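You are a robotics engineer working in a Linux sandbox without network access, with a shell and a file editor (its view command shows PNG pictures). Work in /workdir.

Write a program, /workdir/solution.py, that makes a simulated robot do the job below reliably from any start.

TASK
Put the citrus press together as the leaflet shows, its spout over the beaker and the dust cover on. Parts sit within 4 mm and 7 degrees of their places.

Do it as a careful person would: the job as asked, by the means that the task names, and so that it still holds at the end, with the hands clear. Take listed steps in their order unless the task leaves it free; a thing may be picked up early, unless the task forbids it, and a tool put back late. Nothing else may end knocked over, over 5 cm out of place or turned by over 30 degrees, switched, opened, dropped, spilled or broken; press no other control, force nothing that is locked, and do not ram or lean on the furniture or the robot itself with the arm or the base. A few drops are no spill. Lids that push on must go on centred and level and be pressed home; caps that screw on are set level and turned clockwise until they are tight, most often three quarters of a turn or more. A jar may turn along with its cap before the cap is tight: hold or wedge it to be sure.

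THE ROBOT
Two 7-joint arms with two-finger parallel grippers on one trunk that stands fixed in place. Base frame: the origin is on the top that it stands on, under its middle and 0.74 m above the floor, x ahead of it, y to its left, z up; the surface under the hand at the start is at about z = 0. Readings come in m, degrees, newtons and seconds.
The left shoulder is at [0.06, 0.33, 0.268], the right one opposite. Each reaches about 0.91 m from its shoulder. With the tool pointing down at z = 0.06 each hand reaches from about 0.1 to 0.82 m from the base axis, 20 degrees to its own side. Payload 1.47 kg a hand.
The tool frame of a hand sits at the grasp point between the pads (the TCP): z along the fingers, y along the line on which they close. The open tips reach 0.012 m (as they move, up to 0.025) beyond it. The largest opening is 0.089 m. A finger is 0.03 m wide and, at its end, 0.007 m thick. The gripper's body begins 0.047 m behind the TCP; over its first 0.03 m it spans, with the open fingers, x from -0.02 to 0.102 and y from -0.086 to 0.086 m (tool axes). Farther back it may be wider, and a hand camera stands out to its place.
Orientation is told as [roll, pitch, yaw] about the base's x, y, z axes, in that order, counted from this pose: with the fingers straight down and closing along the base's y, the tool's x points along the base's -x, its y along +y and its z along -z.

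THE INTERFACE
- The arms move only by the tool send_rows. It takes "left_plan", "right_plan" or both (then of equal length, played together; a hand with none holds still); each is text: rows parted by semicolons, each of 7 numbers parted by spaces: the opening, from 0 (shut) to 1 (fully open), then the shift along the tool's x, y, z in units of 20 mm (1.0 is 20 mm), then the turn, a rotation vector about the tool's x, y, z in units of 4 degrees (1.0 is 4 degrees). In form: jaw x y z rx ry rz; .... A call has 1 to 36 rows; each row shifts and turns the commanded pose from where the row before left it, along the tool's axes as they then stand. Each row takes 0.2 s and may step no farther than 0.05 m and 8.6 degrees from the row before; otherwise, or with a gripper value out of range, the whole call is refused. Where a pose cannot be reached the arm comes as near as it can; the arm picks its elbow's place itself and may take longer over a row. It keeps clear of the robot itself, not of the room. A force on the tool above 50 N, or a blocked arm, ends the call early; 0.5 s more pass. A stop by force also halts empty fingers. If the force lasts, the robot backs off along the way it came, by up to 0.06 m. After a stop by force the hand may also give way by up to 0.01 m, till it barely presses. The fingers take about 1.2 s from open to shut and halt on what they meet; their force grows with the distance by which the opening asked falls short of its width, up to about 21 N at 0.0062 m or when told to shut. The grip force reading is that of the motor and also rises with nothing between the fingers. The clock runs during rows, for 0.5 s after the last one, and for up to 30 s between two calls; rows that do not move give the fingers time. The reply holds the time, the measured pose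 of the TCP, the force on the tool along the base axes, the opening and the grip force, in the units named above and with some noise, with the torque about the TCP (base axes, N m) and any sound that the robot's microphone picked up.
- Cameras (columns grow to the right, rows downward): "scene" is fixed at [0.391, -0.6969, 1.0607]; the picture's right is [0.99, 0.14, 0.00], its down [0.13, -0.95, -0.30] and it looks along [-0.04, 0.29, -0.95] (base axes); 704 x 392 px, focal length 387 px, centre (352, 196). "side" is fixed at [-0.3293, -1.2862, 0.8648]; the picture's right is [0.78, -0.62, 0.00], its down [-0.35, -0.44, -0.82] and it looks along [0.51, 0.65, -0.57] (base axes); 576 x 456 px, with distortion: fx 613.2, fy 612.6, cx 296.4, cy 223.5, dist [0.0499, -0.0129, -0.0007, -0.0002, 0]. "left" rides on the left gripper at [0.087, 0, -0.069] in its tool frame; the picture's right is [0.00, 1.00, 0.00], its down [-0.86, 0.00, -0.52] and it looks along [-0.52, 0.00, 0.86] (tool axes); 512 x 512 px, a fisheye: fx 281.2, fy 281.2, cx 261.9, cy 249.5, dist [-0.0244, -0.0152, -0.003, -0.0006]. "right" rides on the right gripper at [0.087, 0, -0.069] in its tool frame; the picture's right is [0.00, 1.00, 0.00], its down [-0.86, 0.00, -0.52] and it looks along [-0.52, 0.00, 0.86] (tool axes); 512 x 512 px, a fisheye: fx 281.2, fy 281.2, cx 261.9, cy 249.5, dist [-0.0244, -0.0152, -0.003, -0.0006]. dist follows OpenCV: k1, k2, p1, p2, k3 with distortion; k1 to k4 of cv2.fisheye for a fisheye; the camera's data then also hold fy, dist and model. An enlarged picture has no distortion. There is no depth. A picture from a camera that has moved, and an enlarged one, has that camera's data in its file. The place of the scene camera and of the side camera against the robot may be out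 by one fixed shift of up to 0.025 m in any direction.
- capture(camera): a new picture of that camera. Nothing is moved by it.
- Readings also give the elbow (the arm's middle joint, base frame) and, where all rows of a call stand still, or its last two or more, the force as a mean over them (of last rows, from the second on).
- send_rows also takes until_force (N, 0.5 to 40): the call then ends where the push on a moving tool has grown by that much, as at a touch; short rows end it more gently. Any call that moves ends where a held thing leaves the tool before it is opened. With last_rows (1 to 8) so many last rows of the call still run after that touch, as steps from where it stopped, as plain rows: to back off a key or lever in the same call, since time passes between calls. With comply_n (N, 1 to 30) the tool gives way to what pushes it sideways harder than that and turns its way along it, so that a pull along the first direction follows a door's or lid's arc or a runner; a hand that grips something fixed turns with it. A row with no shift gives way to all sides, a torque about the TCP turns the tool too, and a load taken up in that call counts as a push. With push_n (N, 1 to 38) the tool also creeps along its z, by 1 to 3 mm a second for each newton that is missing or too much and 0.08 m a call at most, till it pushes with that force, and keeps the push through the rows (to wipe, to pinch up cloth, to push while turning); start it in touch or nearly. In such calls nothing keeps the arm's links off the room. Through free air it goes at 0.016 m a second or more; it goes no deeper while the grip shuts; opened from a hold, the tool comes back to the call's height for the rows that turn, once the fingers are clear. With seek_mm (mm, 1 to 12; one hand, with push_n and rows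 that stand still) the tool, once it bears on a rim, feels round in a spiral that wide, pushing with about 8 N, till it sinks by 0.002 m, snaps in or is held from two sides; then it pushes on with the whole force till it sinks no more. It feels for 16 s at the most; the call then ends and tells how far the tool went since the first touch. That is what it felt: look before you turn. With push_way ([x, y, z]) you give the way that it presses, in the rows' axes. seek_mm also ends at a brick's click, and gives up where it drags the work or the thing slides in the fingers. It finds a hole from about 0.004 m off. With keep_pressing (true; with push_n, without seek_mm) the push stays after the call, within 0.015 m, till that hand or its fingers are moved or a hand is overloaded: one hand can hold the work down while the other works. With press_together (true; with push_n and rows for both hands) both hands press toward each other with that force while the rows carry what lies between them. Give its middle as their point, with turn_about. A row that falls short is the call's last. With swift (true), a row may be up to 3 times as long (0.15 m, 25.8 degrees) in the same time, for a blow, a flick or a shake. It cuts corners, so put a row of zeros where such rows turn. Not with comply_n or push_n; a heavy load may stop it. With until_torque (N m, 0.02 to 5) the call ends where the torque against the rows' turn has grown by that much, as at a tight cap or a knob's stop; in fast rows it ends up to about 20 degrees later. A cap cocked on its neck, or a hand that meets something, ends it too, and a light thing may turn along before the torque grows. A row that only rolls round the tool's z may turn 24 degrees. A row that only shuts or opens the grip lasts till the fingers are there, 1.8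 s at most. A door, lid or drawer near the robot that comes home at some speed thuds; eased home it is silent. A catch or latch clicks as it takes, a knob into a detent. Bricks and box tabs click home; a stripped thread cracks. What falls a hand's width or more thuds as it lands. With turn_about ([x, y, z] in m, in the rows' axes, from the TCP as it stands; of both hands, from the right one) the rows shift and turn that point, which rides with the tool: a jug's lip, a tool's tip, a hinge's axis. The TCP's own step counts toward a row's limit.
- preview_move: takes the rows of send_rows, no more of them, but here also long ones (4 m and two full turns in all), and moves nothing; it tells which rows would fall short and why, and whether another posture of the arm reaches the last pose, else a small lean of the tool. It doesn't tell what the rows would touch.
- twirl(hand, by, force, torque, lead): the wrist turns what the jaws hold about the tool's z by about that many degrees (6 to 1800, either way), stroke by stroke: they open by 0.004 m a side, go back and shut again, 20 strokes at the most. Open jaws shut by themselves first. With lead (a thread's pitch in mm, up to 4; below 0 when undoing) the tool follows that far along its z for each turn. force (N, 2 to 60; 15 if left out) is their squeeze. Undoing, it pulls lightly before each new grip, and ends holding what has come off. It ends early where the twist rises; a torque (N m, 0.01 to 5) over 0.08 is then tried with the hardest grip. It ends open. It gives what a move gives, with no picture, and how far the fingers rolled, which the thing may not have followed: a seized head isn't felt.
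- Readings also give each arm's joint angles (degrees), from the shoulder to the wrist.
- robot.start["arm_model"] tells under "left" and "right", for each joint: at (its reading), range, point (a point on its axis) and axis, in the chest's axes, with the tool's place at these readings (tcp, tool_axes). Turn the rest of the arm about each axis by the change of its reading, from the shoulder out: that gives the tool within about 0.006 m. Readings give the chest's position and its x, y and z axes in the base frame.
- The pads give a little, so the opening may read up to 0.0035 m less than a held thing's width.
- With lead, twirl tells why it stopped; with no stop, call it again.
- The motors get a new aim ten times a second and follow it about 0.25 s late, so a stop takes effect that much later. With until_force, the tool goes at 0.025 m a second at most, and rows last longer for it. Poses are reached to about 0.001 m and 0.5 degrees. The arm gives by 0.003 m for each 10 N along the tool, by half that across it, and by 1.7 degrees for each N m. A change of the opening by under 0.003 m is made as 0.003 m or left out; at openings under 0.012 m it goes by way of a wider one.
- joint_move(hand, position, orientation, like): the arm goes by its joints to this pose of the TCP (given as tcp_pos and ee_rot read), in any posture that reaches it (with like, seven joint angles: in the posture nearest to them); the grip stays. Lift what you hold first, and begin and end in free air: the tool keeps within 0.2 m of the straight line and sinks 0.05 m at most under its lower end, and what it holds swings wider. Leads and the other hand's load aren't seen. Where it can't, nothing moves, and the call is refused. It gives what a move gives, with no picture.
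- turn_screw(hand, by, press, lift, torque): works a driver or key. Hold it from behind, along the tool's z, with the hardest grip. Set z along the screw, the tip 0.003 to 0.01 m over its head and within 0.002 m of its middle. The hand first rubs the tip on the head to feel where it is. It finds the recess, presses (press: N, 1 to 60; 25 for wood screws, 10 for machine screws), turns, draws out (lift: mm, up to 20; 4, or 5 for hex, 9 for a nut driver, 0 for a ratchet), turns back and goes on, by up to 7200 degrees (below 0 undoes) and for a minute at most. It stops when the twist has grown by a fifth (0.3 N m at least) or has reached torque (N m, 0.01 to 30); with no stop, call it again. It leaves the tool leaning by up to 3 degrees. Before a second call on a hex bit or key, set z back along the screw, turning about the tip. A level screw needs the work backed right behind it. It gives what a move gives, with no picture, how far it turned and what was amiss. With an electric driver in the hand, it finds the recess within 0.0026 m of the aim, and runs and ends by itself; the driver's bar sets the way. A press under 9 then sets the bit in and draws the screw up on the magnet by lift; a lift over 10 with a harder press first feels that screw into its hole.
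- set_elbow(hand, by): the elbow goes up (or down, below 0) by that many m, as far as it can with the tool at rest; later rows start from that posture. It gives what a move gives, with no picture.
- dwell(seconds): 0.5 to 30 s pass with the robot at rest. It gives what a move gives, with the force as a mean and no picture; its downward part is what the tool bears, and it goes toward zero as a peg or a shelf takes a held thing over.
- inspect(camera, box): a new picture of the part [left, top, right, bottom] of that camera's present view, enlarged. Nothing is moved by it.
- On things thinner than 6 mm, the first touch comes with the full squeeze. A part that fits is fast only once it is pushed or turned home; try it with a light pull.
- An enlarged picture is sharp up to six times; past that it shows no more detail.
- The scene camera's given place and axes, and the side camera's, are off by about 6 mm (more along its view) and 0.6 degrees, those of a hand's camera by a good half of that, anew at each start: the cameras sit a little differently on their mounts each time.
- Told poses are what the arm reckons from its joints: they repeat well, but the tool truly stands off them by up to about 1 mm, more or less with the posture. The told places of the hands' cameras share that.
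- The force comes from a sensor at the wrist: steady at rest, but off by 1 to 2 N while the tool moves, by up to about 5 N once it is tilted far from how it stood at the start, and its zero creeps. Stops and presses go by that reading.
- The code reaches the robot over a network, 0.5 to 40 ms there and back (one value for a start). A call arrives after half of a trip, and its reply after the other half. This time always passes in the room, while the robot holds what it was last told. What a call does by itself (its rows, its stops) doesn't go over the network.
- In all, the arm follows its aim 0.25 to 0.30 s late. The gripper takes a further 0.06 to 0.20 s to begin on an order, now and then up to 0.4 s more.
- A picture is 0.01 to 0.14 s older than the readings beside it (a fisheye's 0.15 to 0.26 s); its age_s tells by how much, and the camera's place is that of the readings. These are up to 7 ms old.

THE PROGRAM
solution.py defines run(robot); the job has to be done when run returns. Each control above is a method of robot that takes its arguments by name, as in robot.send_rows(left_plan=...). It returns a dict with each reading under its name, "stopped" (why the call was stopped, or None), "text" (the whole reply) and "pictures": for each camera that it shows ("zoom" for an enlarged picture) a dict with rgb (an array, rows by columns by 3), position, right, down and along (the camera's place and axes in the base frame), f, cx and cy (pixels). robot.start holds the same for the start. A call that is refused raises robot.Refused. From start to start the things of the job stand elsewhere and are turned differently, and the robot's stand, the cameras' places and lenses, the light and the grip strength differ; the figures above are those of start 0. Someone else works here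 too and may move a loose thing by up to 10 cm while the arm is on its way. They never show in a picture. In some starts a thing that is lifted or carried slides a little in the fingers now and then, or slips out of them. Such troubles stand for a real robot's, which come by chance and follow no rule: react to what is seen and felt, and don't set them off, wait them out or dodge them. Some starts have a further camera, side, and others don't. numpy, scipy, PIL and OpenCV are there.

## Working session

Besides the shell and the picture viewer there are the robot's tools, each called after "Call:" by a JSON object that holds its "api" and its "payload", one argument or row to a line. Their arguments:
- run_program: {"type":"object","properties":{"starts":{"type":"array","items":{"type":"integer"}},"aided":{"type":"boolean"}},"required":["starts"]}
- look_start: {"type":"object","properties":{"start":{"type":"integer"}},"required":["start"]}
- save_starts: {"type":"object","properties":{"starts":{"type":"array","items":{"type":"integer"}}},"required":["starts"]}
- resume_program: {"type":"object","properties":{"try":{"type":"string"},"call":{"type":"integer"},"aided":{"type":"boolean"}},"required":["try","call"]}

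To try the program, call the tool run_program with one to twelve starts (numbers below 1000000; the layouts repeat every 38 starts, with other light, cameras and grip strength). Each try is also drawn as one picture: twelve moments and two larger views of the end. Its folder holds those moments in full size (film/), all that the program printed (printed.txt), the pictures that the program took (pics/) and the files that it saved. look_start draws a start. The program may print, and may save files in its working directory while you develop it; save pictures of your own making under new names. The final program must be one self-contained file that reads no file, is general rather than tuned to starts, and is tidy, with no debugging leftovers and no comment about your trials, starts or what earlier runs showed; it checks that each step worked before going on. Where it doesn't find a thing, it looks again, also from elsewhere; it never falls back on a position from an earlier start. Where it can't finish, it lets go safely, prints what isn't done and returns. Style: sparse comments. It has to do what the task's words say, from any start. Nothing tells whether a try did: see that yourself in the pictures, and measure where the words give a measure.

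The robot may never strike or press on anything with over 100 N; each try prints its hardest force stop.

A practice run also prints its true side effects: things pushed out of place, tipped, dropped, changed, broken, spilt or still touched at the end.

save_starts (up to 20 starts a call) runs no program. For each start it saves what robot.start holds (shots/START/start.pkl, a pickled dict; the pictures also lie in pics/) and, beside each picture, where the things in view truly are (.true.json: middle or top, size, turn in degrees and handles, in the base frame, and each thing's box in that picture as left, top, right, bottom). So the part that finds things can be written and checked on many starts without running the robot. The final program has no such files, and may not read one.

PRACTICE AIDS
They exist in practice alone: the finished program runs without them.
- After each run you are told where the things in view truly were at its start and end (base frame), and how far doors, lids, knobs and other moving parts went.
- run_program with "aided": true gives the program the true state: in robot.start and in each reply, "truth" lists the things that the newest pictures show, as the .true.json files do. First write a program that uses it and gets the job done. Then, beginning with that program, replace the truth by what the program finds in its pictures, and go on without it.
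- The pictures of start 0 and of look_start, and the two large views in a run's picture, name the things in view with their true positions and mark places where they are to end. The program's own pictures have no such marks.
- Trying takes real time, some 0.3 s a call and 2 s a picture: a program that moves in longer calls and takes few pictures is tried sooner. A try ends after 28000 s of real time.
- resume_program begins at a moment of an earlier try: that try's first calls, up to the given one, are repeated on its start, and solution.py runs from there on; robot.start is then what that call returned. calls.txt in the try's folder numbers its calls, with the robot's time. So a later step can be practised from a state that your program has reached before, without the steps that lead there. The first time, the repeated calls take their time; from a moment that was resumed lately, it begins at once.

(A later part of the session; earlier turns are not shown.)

```bash
cd /workdir && cat src/10_geom* src/20_parts*
```

```text
import collections
import itertools
import math

import cv2
import numpy as np
from scipy.optimize import least_squares
from scipy.spatial.transform import Rotation

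MM = 0.001
SIDES = ('left', 'right')


# ---------------------------------------------------------------- poses

def frame(x=0.0, y=0.0, z=0.0, yaw=0.0):
    c, s = math.cos(math.radians(yaw)), math.sin(math.radians(yaw))
    return np.array([[c, -s, 0, x], [s, c, 0, y], [0, 0, 1, z], [0, 0, 0, 1.0]])


def twist(v):
    """Pose from a shift (m) and a rotation vector (rad)."""
    T = np.eye(4)
    T[:3, :3] = cv2.Rodrigues(np.array(v[3:], float))[0]
    T[:3, 3] = v[:3]
    return T


def turn(axis, degrees):
    return twist([0, 0, 0, *(np.radians(degrees) * np.eye(3)['xyz'.index(axis)])])


def lifted(T, dz):
    return frame(z=dz) @ T


def inv(T):
    U = np.eye(4)
    U[:3, :3] = T[:3, :3].T
    U[:3, 3] = -T[:3, :3].T @ T[:3, 3]
    return U


def apply(T, P):
    return np.asarray(P) @ T[:3, :3].T + T[:3, 3]


def norm(v):
    return np.linalg.norm(v, axis=-1)


def wrap(a, period=360.0):
    return (a + period / 2) % period - period / 2


def yaw_of(T):
    return math.degrees(math.atan2(T[1, 0] - T[0, 1], T[0, 0] + T[1, 1]))


def tilt_of(T):
    return math.degrees(math.acos(np.clip(T[2, 2], -1, 1)))


def stands(T):
    return abs(T[2, 3]) < MM and tilt_of(T) < 1


def upright(T, z=0.0):
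    return frame(*T[:2, 3], z, yaw_of(T))


def gap(A, B):
    """Distance (m) and angle (degrees) between two poses."""
    c = (np.trace(A[:3, :3].T @ B[:3, :3]) - 1) / 2
    return norm(A[:3, 3] - B[:3, 3]), math.degrees(math.acos(np.clip(c, -1, 1)))


# ---------------------------------------------------------------- shapes

class Shape:
    """Turned profiles (x, y, [(r, z), ...]) and tapered blocks (x, y, z0, z1, hx0, hy0, hx1, hy1), in mm.

    Blocks listed as marks are drawn but hide nothing."""

    def __init__(self, turned=(), blocks=(), marks=(), step=2.5):
        self.segments, self.planes, self.rings, lines = [], [], [], []
        for x, y, profile in turned:
            p = np.array(profile, float) * MM
            d = np.diff(p, axis=0)
            n = np.column_stack([d[:, 1], -d[:, 0]]) / norm(d)[:, None]
            closed = np.allclose(p[0], p[-1])
            for i in range(len(d)):
                self.segments.append([x * MM, y * MM, *p[i], *p[i + 1], *n[i]])
                if p[i, 0] > 0 and (i or closed):
                    self.rings.append([x * MM, y * MM, *p[i], *n[i - 1], *n[i]])
        for k, (x, y, z0, z1, *half) in enumerate([*blocks, *marks]):
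            half = (half * 2)[:4]
            signs = np.array([[1, 1], [-1, 1], [-1, -1], [1, -1]])
            lo = np.column_stack([signs * half[:2] + (x, y), [z0] * 4]) * MM
            hi = np.column_stack([signs * half[2:] + (x, y), [z1] * 4]) * MM
            lines += [(c[i - 1], c[i]) for c in (lo, hi) for i in range(4)] + list(zip(lo, hi))
            if k < len(blocks):
                n = np.cross(np.roll(lo, -1, 0) - lo, hi - lo)
                n = np.vstack([n / norm(n)[:, None], [0, 0, -1], [0, 0, 1]])
                self.planes.append(np.column_stack([n, (n * np.vstack([lo, lo[:1], hi[:1]])).sum(1)]))
        self.segments = np.array(self.segments).reshape(-1, 8)
        self.planes = np.array(self.planes).reshape(-1, 6, 4)
        self.step = step * MM
        P, D, outline = [np.zeros((0, 3))], [np.zeros((0, 3))], [np.zeros((0, 2, 3))]
        for a, b in lines:
            if norm(b - a) > 2.5 * MM:
                p, d = self.along(a, b)
                P, D, outline = P + [p], D + [d], outline + [np.zeros((len(p), 2, 3))]
        for x, y, r, z, *n in self.rings:
            a = np.linspace(0, 2 * np.pi, int(np.clip(2 * np.pi * r / self.step, 16, 96)), endpoint=False)
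            c, s, o = np.cos(a), np.sin(a), np.ones(len(a))
            P.append(np.column_stack([x + r * c, y + r * s, z * o]))
            D.append(np.column_stack([-s, c, 0 * o]))
            smooth = n[0] * n[2] + n[1] * n[3] > 0.85
            outline.append(smooth * np.stack([np.column_stack([u * c, u * s, v * o]) for u, v in (n[:2], n[2:])], 1))
        self.points, self.tangents, self.faces = np.vstack(P), np.vstack(D), np.vstack(outline)
        lo, hi = self.points.min(0), self.points.max(0)
        self.middle = (lo + hi) / 2
        self.radius = norm(self.points - self.middle).max()

    def along(self, a, b):
        n = int(np.clip(round(norm(b - a) / self.step), 2, 30))
        return a + np.outer((np.arange(n) + 0.5) / n, b - a), np.tile((b - a) / norm(b - a), (n, 1))

    def edges(self, eye):
        """Points and directions of the creases and of the outline as seen from eye."""
        facing = (self.faces * (eye - self.points)[:, None]).sum(2)
        keep = facing[:, 0] * facing[:, 1] <= 0
        P, D = [self.points[keep]], [self.tangents[keep]]
        for x, y, r0, z0, r1, z1, nr, nz in self.segments:
            if abs(nr) < 0.05 or nr < 0 or abs(z1 - z0) < 2.5 * MM:
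                continue
            c = (r0 - nz / nr * (eye[2] - z0)) / max(math.hypot(eye[0] - x, eye[1] - y), 1e-6)
            if abs(c) < 1:
                for side in (-1, 1):
                    a = math.atan2(eye[1] - y, eye[0] - x) + side * math.acos(c)
                    ends = [np.array([x + r * math.cos(a), y + r * math.sin(a), z]) for r, z in ((r0, z0), (r1, z1))]
                    p, d = self.along(*ends)
                    P, D = P + [p], D + [d]
        return np.vstack(P), np.vstack(D)

    def cast(self, eye, rays):
        """Distance from eye along each unit ray to the first surface."""
        best = np.full(len(rays), np.inf)
        to = self.middle - eye
        near = np.flatnonzero(to @ to - (rays @ to) ** 2 < self.radius ** 2)
        d = rays[near]
        dx, dy, dz = d.T[:, :, None]
        hits = [np.full((len(d), 1), np.inf)]
        with np.errstate(all='ignore'):
            if len(self.segments):
                x, y, r0, z0, r1, z1 = self.segments.T[:6]
                ox, oy, flat = eye[0] - x, eye[1] - y, z0 == z1
                t = (z0 - eye[2]) / dz
                r = np.hypot(ox + t * dx, oy + t * dy)
                hits.append(np.where(flat & ((r - r0) * (r - r1) <= 0), t, np.inf))
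                k = (r1 - r0) / (z1 - z0)
                e = r0 + k * (eye[2] - z0)
                a, b = dx * dx + dy * dy - (k * dz) ** 2, ox * dx + oy * dy - e * k * dz
                root = np.sqrt(b * b - a * (ox * ox + oy * oy - e * e))
                for t in ((-b - root) / a, (-b + root) / a):
                    z = eye[2] + t * dz
                    hits.append(np.where(~flat & ((z - z0) * (z - z1) <= 0), t, np.inf))
            if len(self.planes):
                slope = np.einsum('ni,bfi->nbf', d, self.planes[..., :3]) + 1e-12
                t = (self.planes[..., 3] - self.planes[..., :3] @ eye) / slope
                enter, leave = np.where(slope < 0, t, -np.inf).max(2), np.where(slope > 0, t, np.inf).min(2)
                hits.append(np.where(enter < leave, enter, np.inf))
        t = np.hstack(hits)
        best[near] = np.where(t > 0, t, np.inf).min(1)
        return best


def depth_to(bodies, eye, rays):
    """Distance along rays (base frame) to the nearest of the (shape, pose) bodies."""
    best = np.full(len(rays), np.inf)
    for shape, T in bodies:
        best = np.minimum(best, shape.cast(apply(inv(T), eye), rays @ T[:3, :3]))
    return best


class Group:
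    """Bodies that are treated as one shape."""

    def __init__(self, bodies):
        self.bodies = bodies
        self.points = np.vstack([apply(T, shape.points) for shape, T in bodies])
        self.middle, self.radius = np.array([0, 0, self.points[:, 2].max()]), bodies[0][0].radius

    def edges(self, eye):
        edges = [(*shape.edges(apply(inv(T), eye)), T) for shape, T in self.bodies]
        return np.vstack([apply(T, P) for P, _, T in edges]), np.vstack([D @ T[:3, :3].T for _, D, T in edges])

    def cast(self, eye, rays):
        return depth_to(self.bodies, eye, rays)


def covered(view, bodies):
    """A mask of the pixels that the bodies take up."""
    uv = np.mgrid[2:view.w:4, 2:view.h:4].T
    hit = np.isfinite(depth_to(bodies, view.eye, view.rays(uv.reshape(-1, 2)))).reshape(uv.shape[:2])
    return cv2.resize(hit.astype(np.uint8), (view.w, view.h))


# ---------------------------------------------------------------- pictures

class View:
    def __init__(self, picture, mount=np.eye(4), hand=(), side=None):
        self.hand, self.side = list(hand), side
        self.rgb = np.ascontiguousarray(picture['rgb'])
        self.h, self.w = self.rgb.shape[:2]
        self.told = np.eye(4)
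        self.told[:3] = np.column_stack([picture[k] for k in ('right', 'down', 'along', 'position')])
        u, _, vt = np.linalg.svd(self.told[:3, :3])
        self.told[:3, :3] = u @ vt
        self.f = np.array([picture['f'], picture.get('fy', picture['f'])])
        self.centre = np.array([picture['cx'], picture['cy']]) - 0.5
        self.fisheye = picture.get('model') == 'fisheye'
        self.k = list(picture['dist']) if picture.get('dist') is not None else [0.0] * 4
        self.fields = {}
        self.set_mount(mount)

    def set_mount(self, mount):
        self.mount, self.pose = mount, self.told @ mount
        self.eye = self.pose[:3, 3]

    def project(self, P):
        q = (np.asarray(P) - self.eye) @ self.pose[:3, :3]
        r = np.hypot(q[..., 0], q[..., 1]) + 1e-12
        if self.fisheye:
            a = np.minimum(np.arctan2(r, q[..., 2]), 1.45)
            s = a * (1 + sum(k * a ** (2 * i + 2) for i, k in enumerate(self.k)))
        else:
            a = np.minimum(r / np.maximum(q[..., 2], 1e-6), 1.5 if self.k[0] else 50)
            s = a * (1 + self.k[0] * a ** 2 + self.k[1] * a ** 4)
        return q[..., :2] * (s / r)[..., None] * self.f + self.centre

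    def rays(self, uv):
        q = (np.asarray(uv, float) - self.centre) / self.f
        s = norm(q) + 1e-12
        a = s.copy()
        for _ in range(8):
            a = s / np.maximum(1 + sum(k * a ** (2 * i + 2) for i, k in enumerate(self.k[:4 if self.fisheye else 2])), 0.7)
        a = a if self.fisheye else np.arctan(a)
        d = np.concatenate([q * (np.sin(a) / s)[..., None], np.cos(a)[..., None]], -1)
        return d @ self.pose[:3, :3].T

    def on_plane(self, uv, z):
        d = self.rays(uv)
        return self.eye + d * ((z - self.eye[2]) / np.minimum(d[..., 2], -0.02))[..., None]

    def inside(self, uv, margin=3):
        ok = (uv.min(-1) >= margin) & (uv[..., 0] < self.w - 1 - margin) & (uv[..., 1] < self.h - 1 - margin)
        return ok & (norm(uv - self.centre) < 0.54 * self.w - margin) if self.fisheye else ok

    def scale(self, P):
        """Pixels a metre at P."""
        return self.f[0] / norm(np.asarray(P) - self.eye)

    def unhidden(self):
        """A mask of the pixels that the gripper leaves free."""
        if 'free' not in self.fields:
            self.fields['free'] = 1 - cv2.dilate(covered(self, self.hand), np.ones((9, 9)))
        return self.fields['free']

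    def glare(self, uv):
        """Which of the points lie where the picture is burnt out."""
        if 'white' not in self.fields:
            self.fields['white'] = cv2.erode((self.rgb.min(2) > 243).astype(np.uint8), np.ones((3, 3)))
        return self.sample(self.fields['white'], uv) > 0

    def gradients(self):
        if 'g' not in self.fields:
            g = cv2.GaussianBlur(np.log(self.rgb.astype(np.float32) + 25), (0, 0), 0.9)
            gx, gy = (cv2.Sobel(g, cv2.CV_32F, *d, scale=0.125) for d in ((1, 0), (0, 1)))
            self.fields['g'] = gx, gy, float(np.median(np.sqrt((gx * gx + gy * gy).sum(2))[::3, ::3])) + 0.002
        return self.fields['g']

    def grain(self, blur):
        """Edge direction as a doubled angle, its length saturating with contrast."""
        key = round(2 * math.log2(max(blur, 0.7)))
        if key not in self.fields:
            gx, gy, noise = self.gradients()
            xx, yy, xy = (gx * gx).sum(2), (gy * gy).sum(2), (gx * gy).sum(2)
            field = np.dstack([xx - yy, 2 * xy]) / (xx + yy + (4 * noise) ** 2)[..., None]
            self.fields[key] = cv2.GaussianBlur(field, (0, 0), 2 ** (key / 2))
        return self.fields[key]

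    def sample(self, image, uv):
        flat = uv.reshape(-1, 2).astype(np.float32)
        n = len(flat)
        grid = np.resize(flat, (max(1, -(-n // 1024)), 1024, 2)) if n else np.zeros((1, 1, 2), np.float32)
        out = cv2.remap(image, grid, None, cv2.INTER_LINEAR)
        return out.reshape(-1, *image.shape[2:])[:n].reshape(*uv.shape[:-1], *image.shape[2:])

    def visible_edges(self, shape, T, hiding=()):
        """The shape's edge points and directions (own frame) that this view can see."""
        P, D = shape.edges(apply(inv(T), self.eye))
        W = apply(T, P)
        keep = self.inside(self.project(W)) & (W[:, 2] > -2 * MM)
        P, D, W = P[keep], D[keep], W[keep]
        dist = norm(W - self.eye)
        keep = depth_to([(shape, T), *self.hand, *hiding], self.eye, (W - self.eye) / dist[:, None]) > dist - 0.4 * MM
        return P[keep], D[keep]

    def normals(self, T, P, D):
        uv = self.project(apply(T, P))
        t = self.project(apply(T, P + 0.2 * MM * D)) - uv
        return uv, np.column_stack([-t[:, 1], t[:, 0]]) / (norm(t)[:, None] + 1e-9)

    def match(self, uv, n, reach):
        """For each point the likeliest edge along its normal: offset in pixels and weight."""
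        gx, gy, noise = self.gradients()
        s = np.arange(-math.ceil(reach) - 1, math.ceil(reach) + 2)
        at = uv[:, None] + s[None, :, None] * n[:, None]
        x, y, nx, ny = self.sample(gx, at), self.sample(gy, at), n[:, :1, None], n[:, 1:, None]
        e, cross = norm(x * nx + y * ny), norm(y * nx - x * ny)
        a, m, b = e[:, :-2], e[:, 1:-1], e[:, 2:]
        offset = s[1:-1] + np.clip(0.5 * (a - b) / np.minimum(a - 2 * m + b, -1e-9), -0.5, 0.5)
        good = (m >= a) & (m > b) & (m > 2 * noise) & (cross[:, 1:-1] < 0.5 * m) & (abs(offset) < reach)
        strength = good * m / (m + 6 * noise)
        pick = np.arange(len(uv)), (strength * np.exp(-2 * (offset / reach) ** 2)).argmax(1)
        return offset[pick], strength[pick]


# ---------------------------------------------------------------- the kit (mm)

def solid(*profile):
    return 0, 0, [(0, 0), *profile]


SPOUT = [(0, -80.5, 3, 6, 9.9, 19.5), (8.4, -80.5, 6, 16.5, 1.5, 19.5), (-8.4, -80.5, 6, 16.5, 1.5, 19.5)]
TRAY = 0, -102, [(0, 0), (40, 0), (40, 12), (37, 12), (35.8, 10), (35.8, 6), (0, 6)]
BOSS = [(30, 95), (30, 101), (28, 103), (0, 103)]
DRIVE = [(0, 0, 103, 111.5, 4, 4), (0, 0, 111.5, 113, 4, 4, 2.5, 2.5)]
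SHAPES = {
    'base': Shape([solid((62, 0), (62, 10), (61, 10), (61, 91), (61.1, 91), (61.1, 95), *BOSS), TRAY],
                  [*DRIVE, (14.1, -55.4, 95, 102, 3, 3), (-14.1, -55.4, 95, 102, 3, 3)]),
    'dish': Shape([solid((35, 0), (35, 19), (31, 19), (31, 4), (0, 4))]),
    'beaker': Shape([solid((28, 0), (28.6, 64.5), (27.1, 66), (25.4, 66), (25, 4), (0, 4))]),
    'spindle': Shape([solid((9, 0), (9, 30), (8, 31), (0, 31))],
                     [(0, 0, 31, 51.5, 5, 5), (0, 0, 51.5, 53, 5, 5, 3.5, 3.5)], step=1.5),
    'bowl': Shape([(0, 0, [(10, 9), (62, 9), (62, 45), (58, 45), (58, 13), (14.5, 13), (14.5, 31), (10, 31), (10, 9)])],
                  SPOUT),
    'strainer': Shape([(0, 0, [(10.3, 0), (56, 0), (56, 28.5), (54.7, 30), (52, 30), (52, 4), (10.3, 4), (10.3, 0)])]),
    'paddle': Shape([solid((13, 0), (13, 12), (0, 12))], [(0, 0, 0.5, 11.4, 46, 2)], [(0, 0, 12, 12, 5.4, 5.4)], 1.8),
    'small cone': Shape([solid((24, 0), (24, 3), (20, 3), (20, 13), (17.6, 20), (11.5, 30), (2, 38), (0, 38))]),
    'large cone': Shape([solid((28.5, 0), (28.5, 13), (24.4, 24), (16.5, 36), (1, 48), (0, 48))]),
    'cover': Shape([solid((61.5, 0), (61.5, 42), (43, 65), (11, 65), (11, 70), (12.8, 70), (12.8, 85), (11.8, 86),
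                          (0, 86))]),
}
PAINTED = {**SHAPES, 'cover': Shape([(0, 0, [(0, 70), (12.8, 70), (12.8, 86), (0, 86)])]),
           'base': Shape([solid((61, 0), (61, 95), (0, 95))])}
# what shows a part's turn, and the body that may hide it
KEYS = {'bowl': (Shape(blocks=SPOUT, step=1.5), Shape([solid((62, 0), (62, 45), (0, 45))])),
        'paddle': (Shape(blocks=[(0, 0, 0.5, 11.4, 46, 2)], step=1.5), Shape([solid((13, 0), (13, 12), (0, 12))]))}
FEATURES = {'tray': Shape([TRAY]), 'drive': Shape([(0, 0, BOSS)], DRIVE, step=1.2)}
LEAFLET = Shape(blocks=[(0, 0, 0, 297, 210, 1)], step=10)

# colour, the radius of its patch, how far the patch's middle may lie off, turns to try
Part = collections.namedtuple('Part', 'colour blob slack yaws')
PARTS = {
    'base': Part('dark', 60, 35, range(0, 360, 12)),
    'dish': Part('green', 35, 14, [0]),
    'beaker': Part('blue', 32, 14, [0]),
    'spindle': Part('dark', 10, 12, range(0, 90, 15)),
    'bowl': Part('cream', 60, 30, range(0, 360, 12)),
    'strainer': Part('metal', 50, 30, [0]),
    'paddle': Part('green', 14, 12, range(0, 180, 10)),
    'small cone': Part('yellow', 22, 10, [0]),
    'large cone': Part('orange', 28, 10, [0]),
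    'cover': Part('dark', 14, 10, [0]),
}

# In the leaflet's order: y and z of the seat on the base, the height where the part first meets it, how far short
# of it a touch still means that it is in, the part's symmetry, and what shows where the seat is.
Seat = collections.namedtuple('Seat', 'y z entry home period anchor')
SEATS = {
    'dish': Seat(-102, 6, 12, 2.8, 15, 'tray'),
    'beaker': Seat(-102, 10, 25, 8, 15, 'dish'),
    'spindle': Seat(0, 103, 113, 3.5, 90, 'drive'),
    'bowl': Seat(0, 95, 147, 1.8, 360, 'spindle'),
    'strainer': Seat(0, 126, 156, 3, 15, 'spindle'),
    'paddle': Seat(0, 134, 156, 4, 180, 'spindle'),
    'small cone': Seat(0, 146, 156, 3, 15, 'spindle'),
    'large cone': Seat(0, 149, 178, 3, 15, 'small cone'),
    'cover': Seat(0, 140, 160, 4, 15, 'large cone'),
}

# the pinch's distance from the axis, its width, the lowest place for the fingertips, the hand's turns, and how much
# wider the fingers come down
Pinch = collections.namedtuple('Pinch', 'y width floor yaws spread', defaults=[16])
ANY_WAY = range(0, 360, 15)
PINCHES = {
    'dish': [Pinch(31.1, 7.9, 8, ANY_WAY), Pinch(-31.1, 7.9, 8, ANY_WAY), Pinch(0, 70, 8, ANY_WAY)],
    'beaker': [Pinch(0, 57, 42, ANY_WAY)],
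    'spindle': [Pinch(0, 10, 33.5, range(0, 360, 90))],
    'bowl': [Pinch(0, 29, 16, range(30, 151, 15))],
    'strainer': [Pinch(52.9, 6.2, 16.5, ANY_WAY), Pinch(-52.9, 6.2, 16.5, ANY_WAY)],
    'paddle': [Pinch(0, 26, 2, (0, 15, 30, 150, 165, 180, 195, 210, 330, 345))],
    'small cone': [Pinch(0, 40, 4.5, ANY_WAY)],
    'large cone': [Pinch(0, 57, 2, ANY_WAY)],
    'cover': [Pinch(0, 25.6, 69, ANY_WAY)],
}
# good enough only for moving a part to another spot
SPARE_PINCHES = {
    'spindle': [Pinch(0, 18, 2, ANY_WAY)],
    'bowl': [Pinch(0, 29, 16, ANY_WAY)],
    'paddle': [Pinch(0, 26, 2, (45, 58, 122, 135, 225, 238, 302, 315), 62)],
}
# For a part that has fallen over: the height and width of its waist, and how far it may be tipped when it is let go.
Waist = collections.namedtuple('Waist', 'z width tip')
WAISTS = {
    'dish': Waist(8, 70, 45),
    'beaker': Waist(48, 57, 10),
    'spindle': Waist(20, 18, 5),
    'small cone': Waist(1.5, 48, 35),
    'large cone': Waist(7, 57, 35),
    'cover': Waist(78, 25.6, 15),
}

# upright posts (x, y, radius, top) that cover the parts that one post fits badly
POSTS = {
    'base': [(0, 0, 62, 103), (0, 0, 7, 113), (0, -102, 40, 12)],
    'bowl': [(0, 0, 62, 45), (0, -72, 12, 17), (0, -91, 13, 17)],
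    'paddle': [(0, 0, 13, 12)] + [(x, 0, 6, 12) for x in (-41, -30, -19, 19, 30, 41)],
    'cover': [(0, 0, 62, 52), (0, 0, 52, 65), (0, 0, 13, 86)],
}


def seat_of(name):
    return frame(0, SEATS[name].y * MM, SEATS[name].z * MM)


# ---------------------------------------------------------------- the gripper

def tip_reach(width):
    """How far the fingertips stand beyond the tool point."""
    return math.sqrt(0.055 ** 2 - (width / 2 - 0.0085) ** 2) - 0.03


def knuckle(width):
    return [np.interp(width, [0, 0.036, 0.062, 0.089], v) for v in ([49, 64, 73, 84], [-38, -45, -53, -63])]


def gripper_shape(width):
    h, tip, (ky, kz) = width / 2 / MM, tip_reach(width) / MM, knuckle(width)
    blocks = [(0, 0, -200, -47, 34, 50, 22, 50)]
    for s in (-1, 1):
        blocks += [(0, s * (h + 3.5), tip - 9, tip + 1, 16, 4.5), (0, s * (h + 6), tip - 40, tip - 9, 16, 7),
                   (0, s * (h + 7), -50, tip - 34, 20, 24, 19, 12), (0, s * (ky - 18), kz - 10, kz + 14, 16, 22)]
    return Shape(blocks=blocks, step=100)


FINGERS, LINKS, PALM = slice(0, 18), slice(18, None), slice(24, None)


def gripper_balls(width):
    """Spheres (x, y, z, radius) that cover the hand."""
    h, tip, (ky, kz) = width / 2 / MM, tip_reach(width) / MM, knuckle(width)
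    balls = [(x, s * (h + r), tip - z, r) for s in (-1, 1) for x in (-11, 0, 11) for r, z in ((4, 4), (6, 15), (7, 30))]
    balls += [(0, s * (h + 7 + f * (ky - h - 17)), tip - 40 + f * (kz - tip + 40), 17) for s in (-1, 1) for f in (0, 0.5, 1)]
    balls += [(0, y, z, r) for y in (-27, 0, 27) for z, r in ((-69, 26), (-95, 30), (-120, 33))]
    balls += [(0, 0, z, 50) for z in (-160, -200, -240, -280)]
    balls += [(87, 0, -75, 21), (60, 0, -97, 13), (-45, 0, -88, 22), (-45, 0, -108, 22)]
    return np.array(balls) * MM
```

```bash
cd /workdir && cat src/30_vision.py
```

```text
# ---------------------------------------------------------------- seeing

FAIR = 0.3
TABLE = np.array([[-0.04, -1.0], [0.72, 1.0]])
FLAT = np.array([20 * MM, 20 * MM, 0, 0, 0, 0.5])
STEADY = np.array([2 * MM, 2 * MM, 0, 0, 0, 0.002])
TURNING = np.array([0.2 * MM, 0.2 * MM, 0, 0, 0, 0.1])
FREE = np.array([4 * MM] * 3 + [0.1] * 3)
TUMBLING = np.array([8 * MM] * 3 + [0.25] * 3)
SLIDING = np.array([3 * MM, 0.5 * MM, 3 * MM, 0, 0, 0])
ROCKING = np.array([3 * MM, 0.5 * MM, 3 * MM, 0.01, 0.08, 0.02])
MOUNT_PLAY = np.array([4 * MM] * 3 + [0.008] * 3)
ARM_PLAY = np.array([0.15 * MM] * 3 + [0.0003] * 3)


def ramp(v, a, b):
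    return np.clip((v - a) / (b - a), 0, 1)


# red and blue against green, brightness (all as logs against the table) and texture
COLOURS = {
    'dark': lambda r, b, l, t: ramp(l, -0.2, -0.7) * ramp(abs(r) + abs(b), 0.45, 0.3),
    'green': lambda r, b, l, t: ramp(r, -0.06, -0.18) * ramp(b, -0.06, -0.2),
    'blue': lambda r, b, l, t: ramp(r, -0.1, -0.22) * ramp(b, -0.03, 0.05),
    'yellow': lambda r, b, l, t: ramp(b, -0.3, -0.7) * ramp(r, -0.15, 0) * ramp(r, 0.42, 0.3),
    'orange': lambda r, b, l, t: ramp(b, -0.3, -0.6) * ramp(r, 0.28, 0.42),
    'cream': lambda r, b, l, t: ramp(b, -0.02, -0.08) * ramp(b, -0.35, -0.25) * ramp(l, -0.4, 0) * ramp(r, -0.08, 0),
    'metal': lambda r, b, l, t: ramp(t, 0.25, 0.6) * ramp(abs(r) + abs(b), 0.25, 0.12) * ramp(l, -0.9, -0.5),
    'vivid': lambda r, b, l, t: np.maximum(ramp(np.hypot(r, b), 0.25, 0.45), ramp(l, -0.7, -0.95)),
}


def grid(lo, hi, step):
    x, y = np.meshgrid(np.arange(lo[0], hi[0] + 1e-9, step), np.arange(lo[1], hi[1] + 1e-9, step), indexing='ij')
    return np.stack([x, y, 0 * x], -1)


def on_table(P):
    return (P[..., :2] > TABLE[0]).all(-1) & (P[..., :2] < TABLE[1]).all(-1)


def spun(T, yaw, point=(0, 0, 0)):
    """T turned about the upright through one of its points."""
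    A = frame(*apply(T, point))
    return A @ frame(yaw=yaw) @ inv(A) @ T


def nudged(T, x, axes=np.eye(4), point=(0, 0, 0)):
    """T shifted and turned about one of its points, along the given axes."""
    A = axes.copy()
    A[:3, 3] = apply(T, point)
    return A @ twist(x) @ inv(A) @ T


def tint(view):
    if 'tint' not in view.fields:
        L = np.log(cv2.GaussianBlur(view.rgb.astype(np.float32), (0, 0), 1.0) + 10)
        uv = grid((4, 4), (view.w, view.h), 12)[..., :2].reshape(-1, 2)
        bare = view.inside(uv) & on_table(view.on_plane(uv, 0)) & (view.sample(view.unhidden(), uv) > 0)
        L -= np.median(view.sample(L, uv[bare] if bare.any() else uv), 0)
        gx, gy, noise = view.gradients()
        e = norm(np.hypot(gx, gy))
        texture = cv2.GaussianBlur(e / (e + 3 * noise), (0, 0), 3)
        view.fields['tint'] = L[..., 0] - L[..., 1], L[..., 2] - L[..., 1], L.mean(2), texture
    return view.fields['tint']


def colour_map(view, colour):
    if colour not in view.fields:
        view.fields[colour] = COLOURS[colour](*tint(view)).astype(np.float32)
    return view.fields[colour]


def in_sight(view, P, hiding=()):
    d = norm(P - view.eye)
    return view.inside(view.project(P)) & (depth_to([*view.hand, *hiding], view.eye, (P - view.eye) / d[:, None]) > d)


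def colour_match(view, name, T, hiding=()):
    """How much of the part's outline is filled with its colour, less the share of that colour just outside."""
    shape, middle = PAINTED[name], apply(T, PAINTED[name].middle)
    r = 1.5 * shape.radius * view.scale(middle)
    uv = (view.project(middle) + grid((-r, -r), (r, r), r / 20)[..., :2])
    rays = view.rays(uv.reshape(-1, 2))
    own = depth_to([(shape, T)], view.eye, rays).reshape(uv.shape[:2])
    other = depth_to([*view.hand, *hiding], view.eye, rays).reshape(uv.shape[:2])
    body = np.isfinite(own).astype(np.uint8)
    inner = (own < other) & view.inside(uv)
    outer = (cv2.dilate(body, np.ones((7, 7))) > cv2.dilate(body, np.ones((3, 3)))) & np.isinf(other) & view.inside(uv)
    if inner.sum() < 0.3 * body.sum() + 1:
        return 0.0
    value = view.sample(colour_map(view, PARTS[name].colour), uv)
    return max(0.0, value[inner].mean() - 0.7 * value[outer].sum() / (outer.sum() + 1))


def best_shift(views, shape, T, shifts, step, hiding):
    """The score and the pose for that one of the shifts where the shape's edges lie best along those seen."""
    score = np.zeros(len(shifts))
    for view in views:
        P, D = view.visible_edges(shape, T, hiding)
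        skip = len(P) // (40000 // len(shifts) + 40) + 1
        n = view.normals(T, P[::skip], D[::skip])[1]
        want = np.column_stack([n[:, 0] ** 2 - n[:, 1] ** 2, 2 * n[:, 0] * n[:, 1]])
        field = view.grain(0.6 * step * view.scale(apply(T, shape.middle)))
        seen = view.sample(field, view.project(apply(T, P[::skip]) + shifts[:, None]))
        score += skip * ((seen * want).sum(2) - 0.04).sum(1)
    return score.max(), frame(*shifts[score.argmax()]) @ T


def best_first(found):
    return sorted(found, key=lambda f: -f[0])


def search(views, shape, T, radius, step, yaws=(0,), hiding=()):
    """For each turn, the best shift over the table: (score, pose)."""
    shifts = grid((-radius, -radius), (radius, radius), step).reshape(-1, 3)
    pivot = shape.middle * (tilt_of(T) > 10)
    return best_first(best_shift(views, shape, spun(T, yaw, pivot), shifts, step, hiding) for yaw in yaws)


def adjust(sightings, sigma, reaches):
    """The parameters (about 0, by sigma) that lay the shapes' edges on those seen, and the share found of each.

    A sighting is (view, shape, what hides it, the indices of its parameters, their map to its pose)."""
    sigma = np.array(sigma, float)
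    x = np.zeros(len(sigma))
    for reach in reaches:
        H, g, support = np.eye(len(x)), -x, []
        for view, shape, hiding, index, pose in sightings:
            T = pose((x * sigma)[index])
            P, D = view.visible_edges(shape, T, hiding)
            scale = view.scale(apply(T, shape.middle))
            uv, n = view.normals(T, P, D)
            pixels = max(reach * scale, 1.6)
            offset, strength = view.match(uv, n, pixels)
            J = np.zeros((len(P), len(x)))
            for i in np.array(index)[sigma[index] > 0]:
                moved = pose((x * sigma + 1e-5 * (np.arange(len(x)) == i))[index])
                J[:, i] = ((view.project(apply(moved, P)) - uv) * n).sum(1) * sigma[i] / 1e-5
            w = strength / (1 + (offset / (0.4 * pixels)) ** 2) / (1 + (0.5 * MM * scale) ** 2)
            H, g = H + J.T @ (J * w[:, None]), g + J.T @ (w * offset)
            found = np.sqrt(strength) * (abs(offset) < 0.7 + 0.35 * MM * scale)
            support.append(found.sum() / (len(P) + 8 - 0.6 * (view.glare(uv) & (found == 0)).sum()))
        x += np.linalg.solve(H, g)
    return x * sigma, np.array(support)


def fit(views, shape, T, hiding=(), sigma=FLAT, reach=3 * MM, axes=None, point=(0, 0, 0)):
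    """The pose near T that the edges show, and their share that supports it in each view."""
    if axes is None:
        axes = T if tilt_of(T) < 10 else np.eye(4)
    x, support = adjust([(v, shape, hiding, list(range(6)), lambda x: nudged(T, x, axes, point)) for v in views],
                        sigma, np.geomspace(reach, 0.7 * MM, 6))
    return nudged(T, x, axes, point), support


def refind(view, shape, T, hiding, radius, yaws=(0,), sigma=FLAT):
    """The best supported pose within the radius of T, and that support."""
    starts = [T] + [U for _, U in search([view], shape, T, radius, max(radius / 7, MM), yaws, hiding)[:2]]
    U, support = max((fit([view], shape, U, hiding, sigma, 2.5 * MM) for U in starts), key=lambda f: f[1][0])
    return U, support[0]


def fit_turn(view, name, T, hiding=()):
    """T turned about its axis to where the part's spout or blades show, and their support; 1 for other parts."""
    if name not in KEYS or tilt_of(T) > 20:
        return T, 1.0
    key, hull = KEYS[name]
    fits = (fit([view], key, T @ frame(yaw=a), [*hiding, (hull, T)], TURNING, 2 * MM, T) for a in range(-12, 13, 2))
    U, support = max(fits, key=lambda f: f[1][0])
    return U, support[0]


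def fit_held(view, name, hand, hold, usual):
    """The pose of a held part and its support. The part is sought lower, then tilted, while that is less than usual."""
    pinch, best = apply(inv(hold), (0, 0, 0.018)), (None, -1)
    for tilt, slide in itertools.product((None, 0, -0.12, 0.12, -0.25, 0.25), (0, 3, 6, 9, 12, -3, 16)):
        T, sigma = nudged(hand @ hold, (0, 0, slide * MM, 0, tilt or 0, 0), hand, pinch), SLIDING if tilt is None else ROCKING
        for _ in range(1 + (name in KEYS)):
            T, support = fit([view], SHAPES[name], T, (), sigma, 2.5 * MM, hand, pinch)
            T, key = fit_turn(view, name, T)
        score = (support[0] - 0.03 * (tilt is not None)) * (key > FAIR)
        if score > best[1]:
            best = T, score
        if best[1] >= 0.87 * usual:
            break
    return best


def fit_in_depth(view, shape, T):
    """The pose as one picture shows it by itself, the height left free."""
    return max((fit([view], shape, lifted(T, z * MM), (), FLAT + (0, 0, 8 * MM, 0, 0, 0), 4 * MM) for z in (0, -7, 7)),
               key=lambda f: f[1][0])


def align(sightings, bodies):
    """Rough corrections to the mounts that make the (view, name, pose) sightings of each body agree."""
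    def residuals(x):
        mounts, places = x[:12].reshape(2, 6), dict(zip(bodies, x[12:].reshape(-1, 2)))
        errors = [(mounts / MOUNT_PLAY).ravel()]
        for view, name, T in sightings:
            shape, rest = bodies[name]
            p = apply(T, shape.middle)
            moved = view.pose @ twist(mounts[SIDES.index(view.side)]) @ inv(view.pose)
            e, ray = apply(moved, p) - apply(rest, shape.middle) - (*places[name], 0), p - view.eye
            errors.append((e - (1 - shape.radius / norm(ray)) * ray * (e @ ray) / (ray @ ray)) / MM)
        return np.concatenate(errors)

    x = least_squares(residuals, np.zeros(12 + 2 * len(bodies)), loss='soft_l1', x_scale=MM).x
    return x[:12].reshape(2, 6), x[12:].reshape(-1, 2)


def calibrate(sightings, bodies, views):
    """Mend the views' mounts by (view, name, pose) sightings of still bodies; gives their poses and the support."""
    mounts, places = align(sightings, bodies)
    poses = {name: frame(*place) @ bodies[name][1] for name, place in zip(bodies, places)}
    blocks = [*SIDES, *bodies, *views]
    sigma = np.concatenate([MOUNT_PLAY] * len(SIDES) + [FLAT] * len(bodies) + [ARM_PLAY] * len(views))

    def sighting(view, name):
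        def pose(x):
            return view.pose @ inv(view.pose @ twist(x[:6] + x[12:])) @ nudged(poses[name], x[6:12])
        return view, bodies[name][0], (), [6 * blocks.index(b) + i for b in (view.side, name, view) for i in range(6)], pose

    for reach in (4 * MM, 2.5 * MM, 0):
        for view in views:
            view.set_mount(view.mount @ twist(mounts[SIDES.index(view.side)]))
        if reach:
            x, support = adjust([sighting(v, n) for v, n, _ in sightings], sigma, np.geomspace(reach, 0.7 * MM, 7))
            mounts = x = x.reshape(-1, 6)
            poses = {name: nudged(T, x[blocks.index(name)]) for name, T in poses.items()}
    return poses, support


def seeds(view, name, height, count):
    """Places on the table where the part's colour gathers."""
    part, step = PARTS[name], 4 * MM
    G = grid(*TABLE, step) + (0, 0, height)
    uv = view.project(G)
    value = view.sample(colour_map(view, part.colour) * view.unhidden(), uv) * view.inside(uv)
    size = part.blob * MM / step
    value = cv2.GaussianBlur(value, (0, 0), 0.5 * size) - 0.8 * cv2.GaussianBlur(value, (0, 0), 1.3 * size)
    peaks = (value >= cv2.dilate(value, np.ones((int(size) * 2 + 1,) * 2))) & (value > 0.06)
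    return G[peaks][np.argsort(-value[peaks])][:count] * (1, 1, 0)


def showing(views, point, hiding):
    return [v for v in views if in_sight(v, point + 0.01 * np.vstack([np.eye(3), -np.eye(3)]), hiding).sum() > 3]


def quality(views, name, T, support, hiding):
    """The edges' support and the colour's match as one figure; near and clear views count most."""
    P = apply(T, SHAPES[name].points)
    weight = [v.scale(P.mean(0)) ** 4 * (1.02 - v.glare(v.project(P)).mean()) ** 2 for v in views]
    return np.average(support * np.sqrt([colour_match(v, name, T, hiding) for v in views]), weights=weight)


def judge(views, name, T, radius, hiding=()):
    """The quality and the pose of the best match for the part standing near T."""
    shape, yaws, middle = SHAPES[name], PARTS[name].yaws, apply(T, PAINTED[name].middle)
    views = showing(views, middle, hiding)
    if not views:
        return 0.0, T
    step = max(radius / 7, 1.2 / max(v.scale(middle) for v in views))
    T = search(views, shape, T, radius, step, yaws, hiding)[0][1]
    if max(colour_match(v, name, T, hiding) for v in views) < 0.08:
        return 0.0, T
    if len(yaws) > 1:
        T = search(views, shape, T, 2 * step, 0.7 * step, range(-8, 9, 2), hiding)[0][1]
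    T, support = fit(views, shape, T, hiding, reach=max(1.5 * step, 3 * MM))
    return quality(views, name, T, support, hiding), T


def detect(view, name, hiding):
    """Every likely pose of the part standing on the table, by one picture: (quality, pose, view)."""
    middle = PAINTED[name].middle
    found = [(*judge([view], name, frame(*(p - middle * (1, 1, 0))), PARTS[name].slack * MM, hiding), view)
             for p in seeds(view, name, middle[2], 2 if PARTS[name].blob > 40 else 5)]
    return [f for f in found if f[0] > 0.12]


def clusters(name, found):
    """Sightings grouped by place, the weightiest group first and each with its best sighting first."""
    groups = []
    for f in best_first(found):
        for group in groups:
            if norm(apply(f[1] - group[0][1], PAINTED[name].middle)) < 0.02:
                group.append(f)
                break
        else:
            groups.append([f])
    return sorted(groups, key=lambda g: -sum(f[0] ** 2 * 0.7 ** i for i, f in enumerate(g)))


def colour_spots(views, name, lo, hi, known):
    """(value, point) where the views agree on the part's colour at some height, known parts of that colour aside."""
    part, step, heights = PARTS[name], 4 * MM, np.arange(0.008, 0.24, 0.01)
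    G, size = grid(lo, hi, step), part.blob * MM / step
    alike = [(PAINTED[n], T) for n, T in known.items() if PARTS[n].colour == part.colour]
    masks = [v.unhidden() * (1 - cv2.dilate(covered(v, alike), np.ones((5, 5)))) for v in views]
    layers = []
    for z in heights:
        marks, looks = 0.0, 0.7
        for view, mask in zip(views, masks):
            uv = view.project(G + (0, 0, z))
            seen = view.inside(uv) * view.sample(mask, uv)
            marks, looks = marks + seen * view.sample(colour_map(view, part.colour), uv), looks + seen
        near, far = (cv2.GaussianBlur(marks / looks, (0, 0), k * size) for k in (0.5, 1.3))
        layers.append((near - 0.8 * far) * (1 - z))
    value, level = np.max(layers, 0), np.argmax(layers, 0)
    peaks = (value >= cv2.dilate(value, np.ones((int(size) * 2 + 1,) * 2))) & (value > 0.04)
    return best_first(zip(value[peaks], G[peaks] + np.outer(heights[level[peaks]], (0, 0, 1))))


def attitudes(name):
    """Orientations of the part, with its axis pointing every way."""
    for tilt in (0, 11, 22, 34, 48, 62, 76, 90, 103, 116, 132, 150, 165, 180)[:8 if name == 'paddle' else None]:
        for azimuth in np.linspace(0, 360, max(1, round(26 * math.sin(math.radians(tilt)))), endpoint=False):
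            for spin in range(0, 180, 20) if name == 'paddle' else (0,):
                yield frame(yaw=azimuth) @ turn('y', tilt) @ frame(yaw=spin)


def find_fallen(views, name, point, hiding):
    """The quality and the pose of the best match for the part lying anyhow about the point."""
    shape, part, pivot = SHAPES[name], PARTS[name], PAINTED[name].middle * (0, 0, 1)
    step = max(part.slack / 5, 3) * MM
    shifts = step * np.array(list(itertools.product(range(-3, 4), repeat=3)), float)
    tried, found = [], []
    for R in attitudes(name):
        T = frame(*(point - apply(R, pivot))) @ R
        low = apply(T, shape.points)[:, 2].min()
        T, low = lifted(T, max(-low, 0)), max(low, 0)
        tried.append(best_shift(views, shape, T, shifts[shifts[:, 2] > -low - step], step, hiding))
    starts = [T for _, T in best_first(tried)[:10]] + [tried[0][1]]
    for T in starts:
        T = best_shift(views, shape, T, shifts / 2.5, step / 2.5, hiding)[1]
        T = fit(views, shape, T, hiding, TUMBLING, 2 * step, np.eye(4), pivot)[0]
        if len(part.yaws) > 1:
            T = best_first(best_shift(views, shape, T @ frame(yaw=a), np.zeros((1, 3)), 2 * MM, hiding)
                           for a in range(0, part.yaws.stop, 4))[0][1]
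        T, support = fit(views, shape, T, hiding, TUMBLING, 3 * MM, np.eye(4), pivot)
        q = quality(views, name, T, support, hiding) * (apply(T, shape.points)[:, 2].min() > -4 * MM)
        found.append((q * sum(len(v.visible_edges(shape, T, hiding)[0]) for v in views) ** 0.5, q, T))
    return best_first(found)[0][1:]


def bare_in(view, P, bodies):
    """Which points the view shows with neither the gripper nor the bodies there or close by."""
    uv, free = view.project(P), view.unhidden() * (1 - cv2.dilate(covered(view, bodies), np.ones((7, 7))))
    return view.inside(uv) & (view.sample(free, uv) > 0)


def find_easels(views, bodies):
    """Where the leaflets stand: the middle of each one's foot, its y pointing to the back."""
    step = 4 * MM
    G = grid((0.3, -1.2), (0.7, 1.2), step)
    rise, looks = np.zeros(G.shape[:2]), np.zeros(G.shape[:2])
    for view in views:
        paper, table = (view.sample(tint(view)[2], view.project(G + d)) for d in ((0.003, 0, 0.006), (-0.009, 0, 0)))
        weight = bare_in(view, G, bodies) * view.scale(G) ** 4
        rise, looks = rise + weight * ramp(paper - table, 0.05, 0.2), looks + weight
    foot = np.where(looks > 0, rise / (looks + 1e-9), 0.3)
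    j, lines, easels = np.arange(105), [], []
    for yaw in range(-12, 13):
        kernel = np.zeros((31, len(j)))
        kernel[15 - np.round((j - 52) * math.tan(math.radians(yaw))).astype(int), j] = 1 / len(j)
        lines.append(cv2.filter2D(foot, -1, kernel, borderType=cv2.BORDER_CONSTANT))
    lines = np.array(lines)
    while lines.max() > 0.55:
        k, i, j = np.unravel_index(lines.argmax(), lines.shape)
        lines[:, :, max(0, j - 100):j + 100] = 0
        T = frame(*G[i, j], k - 12 - 90) @ turn('x', -30)
        easels.append(fit(views, LEAFLET, T, bodies, reach=15 * MM)[0] @ turn('x', 30))
    return easels


def find_clutter(views, bodies):
    """Spots where something that is none of the given bodies stands up from the table."""
    G = (grid(*TABLE, 0.01) + (0, 0, 0.05)).reshape(-1, 3)
    looks, marks = np.zeros(len(G)), np.zeros(len(G))
    for view in views:
        seen = bare_in(view, G, bodies) & (norm(G - view.eye) < 1.7 * (view.eye[2] - 0.05))
        vivid = cv2.dilate(colour_map(view, 'vivid'), np.ones((5, 5)))
        looks, marks = looks + seen, marks + seen * (view.sample(vivid, view.project(G)) > 0.5)
    return G[(marks >= 2) & (marks > 0.6 * looks), :2]
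```

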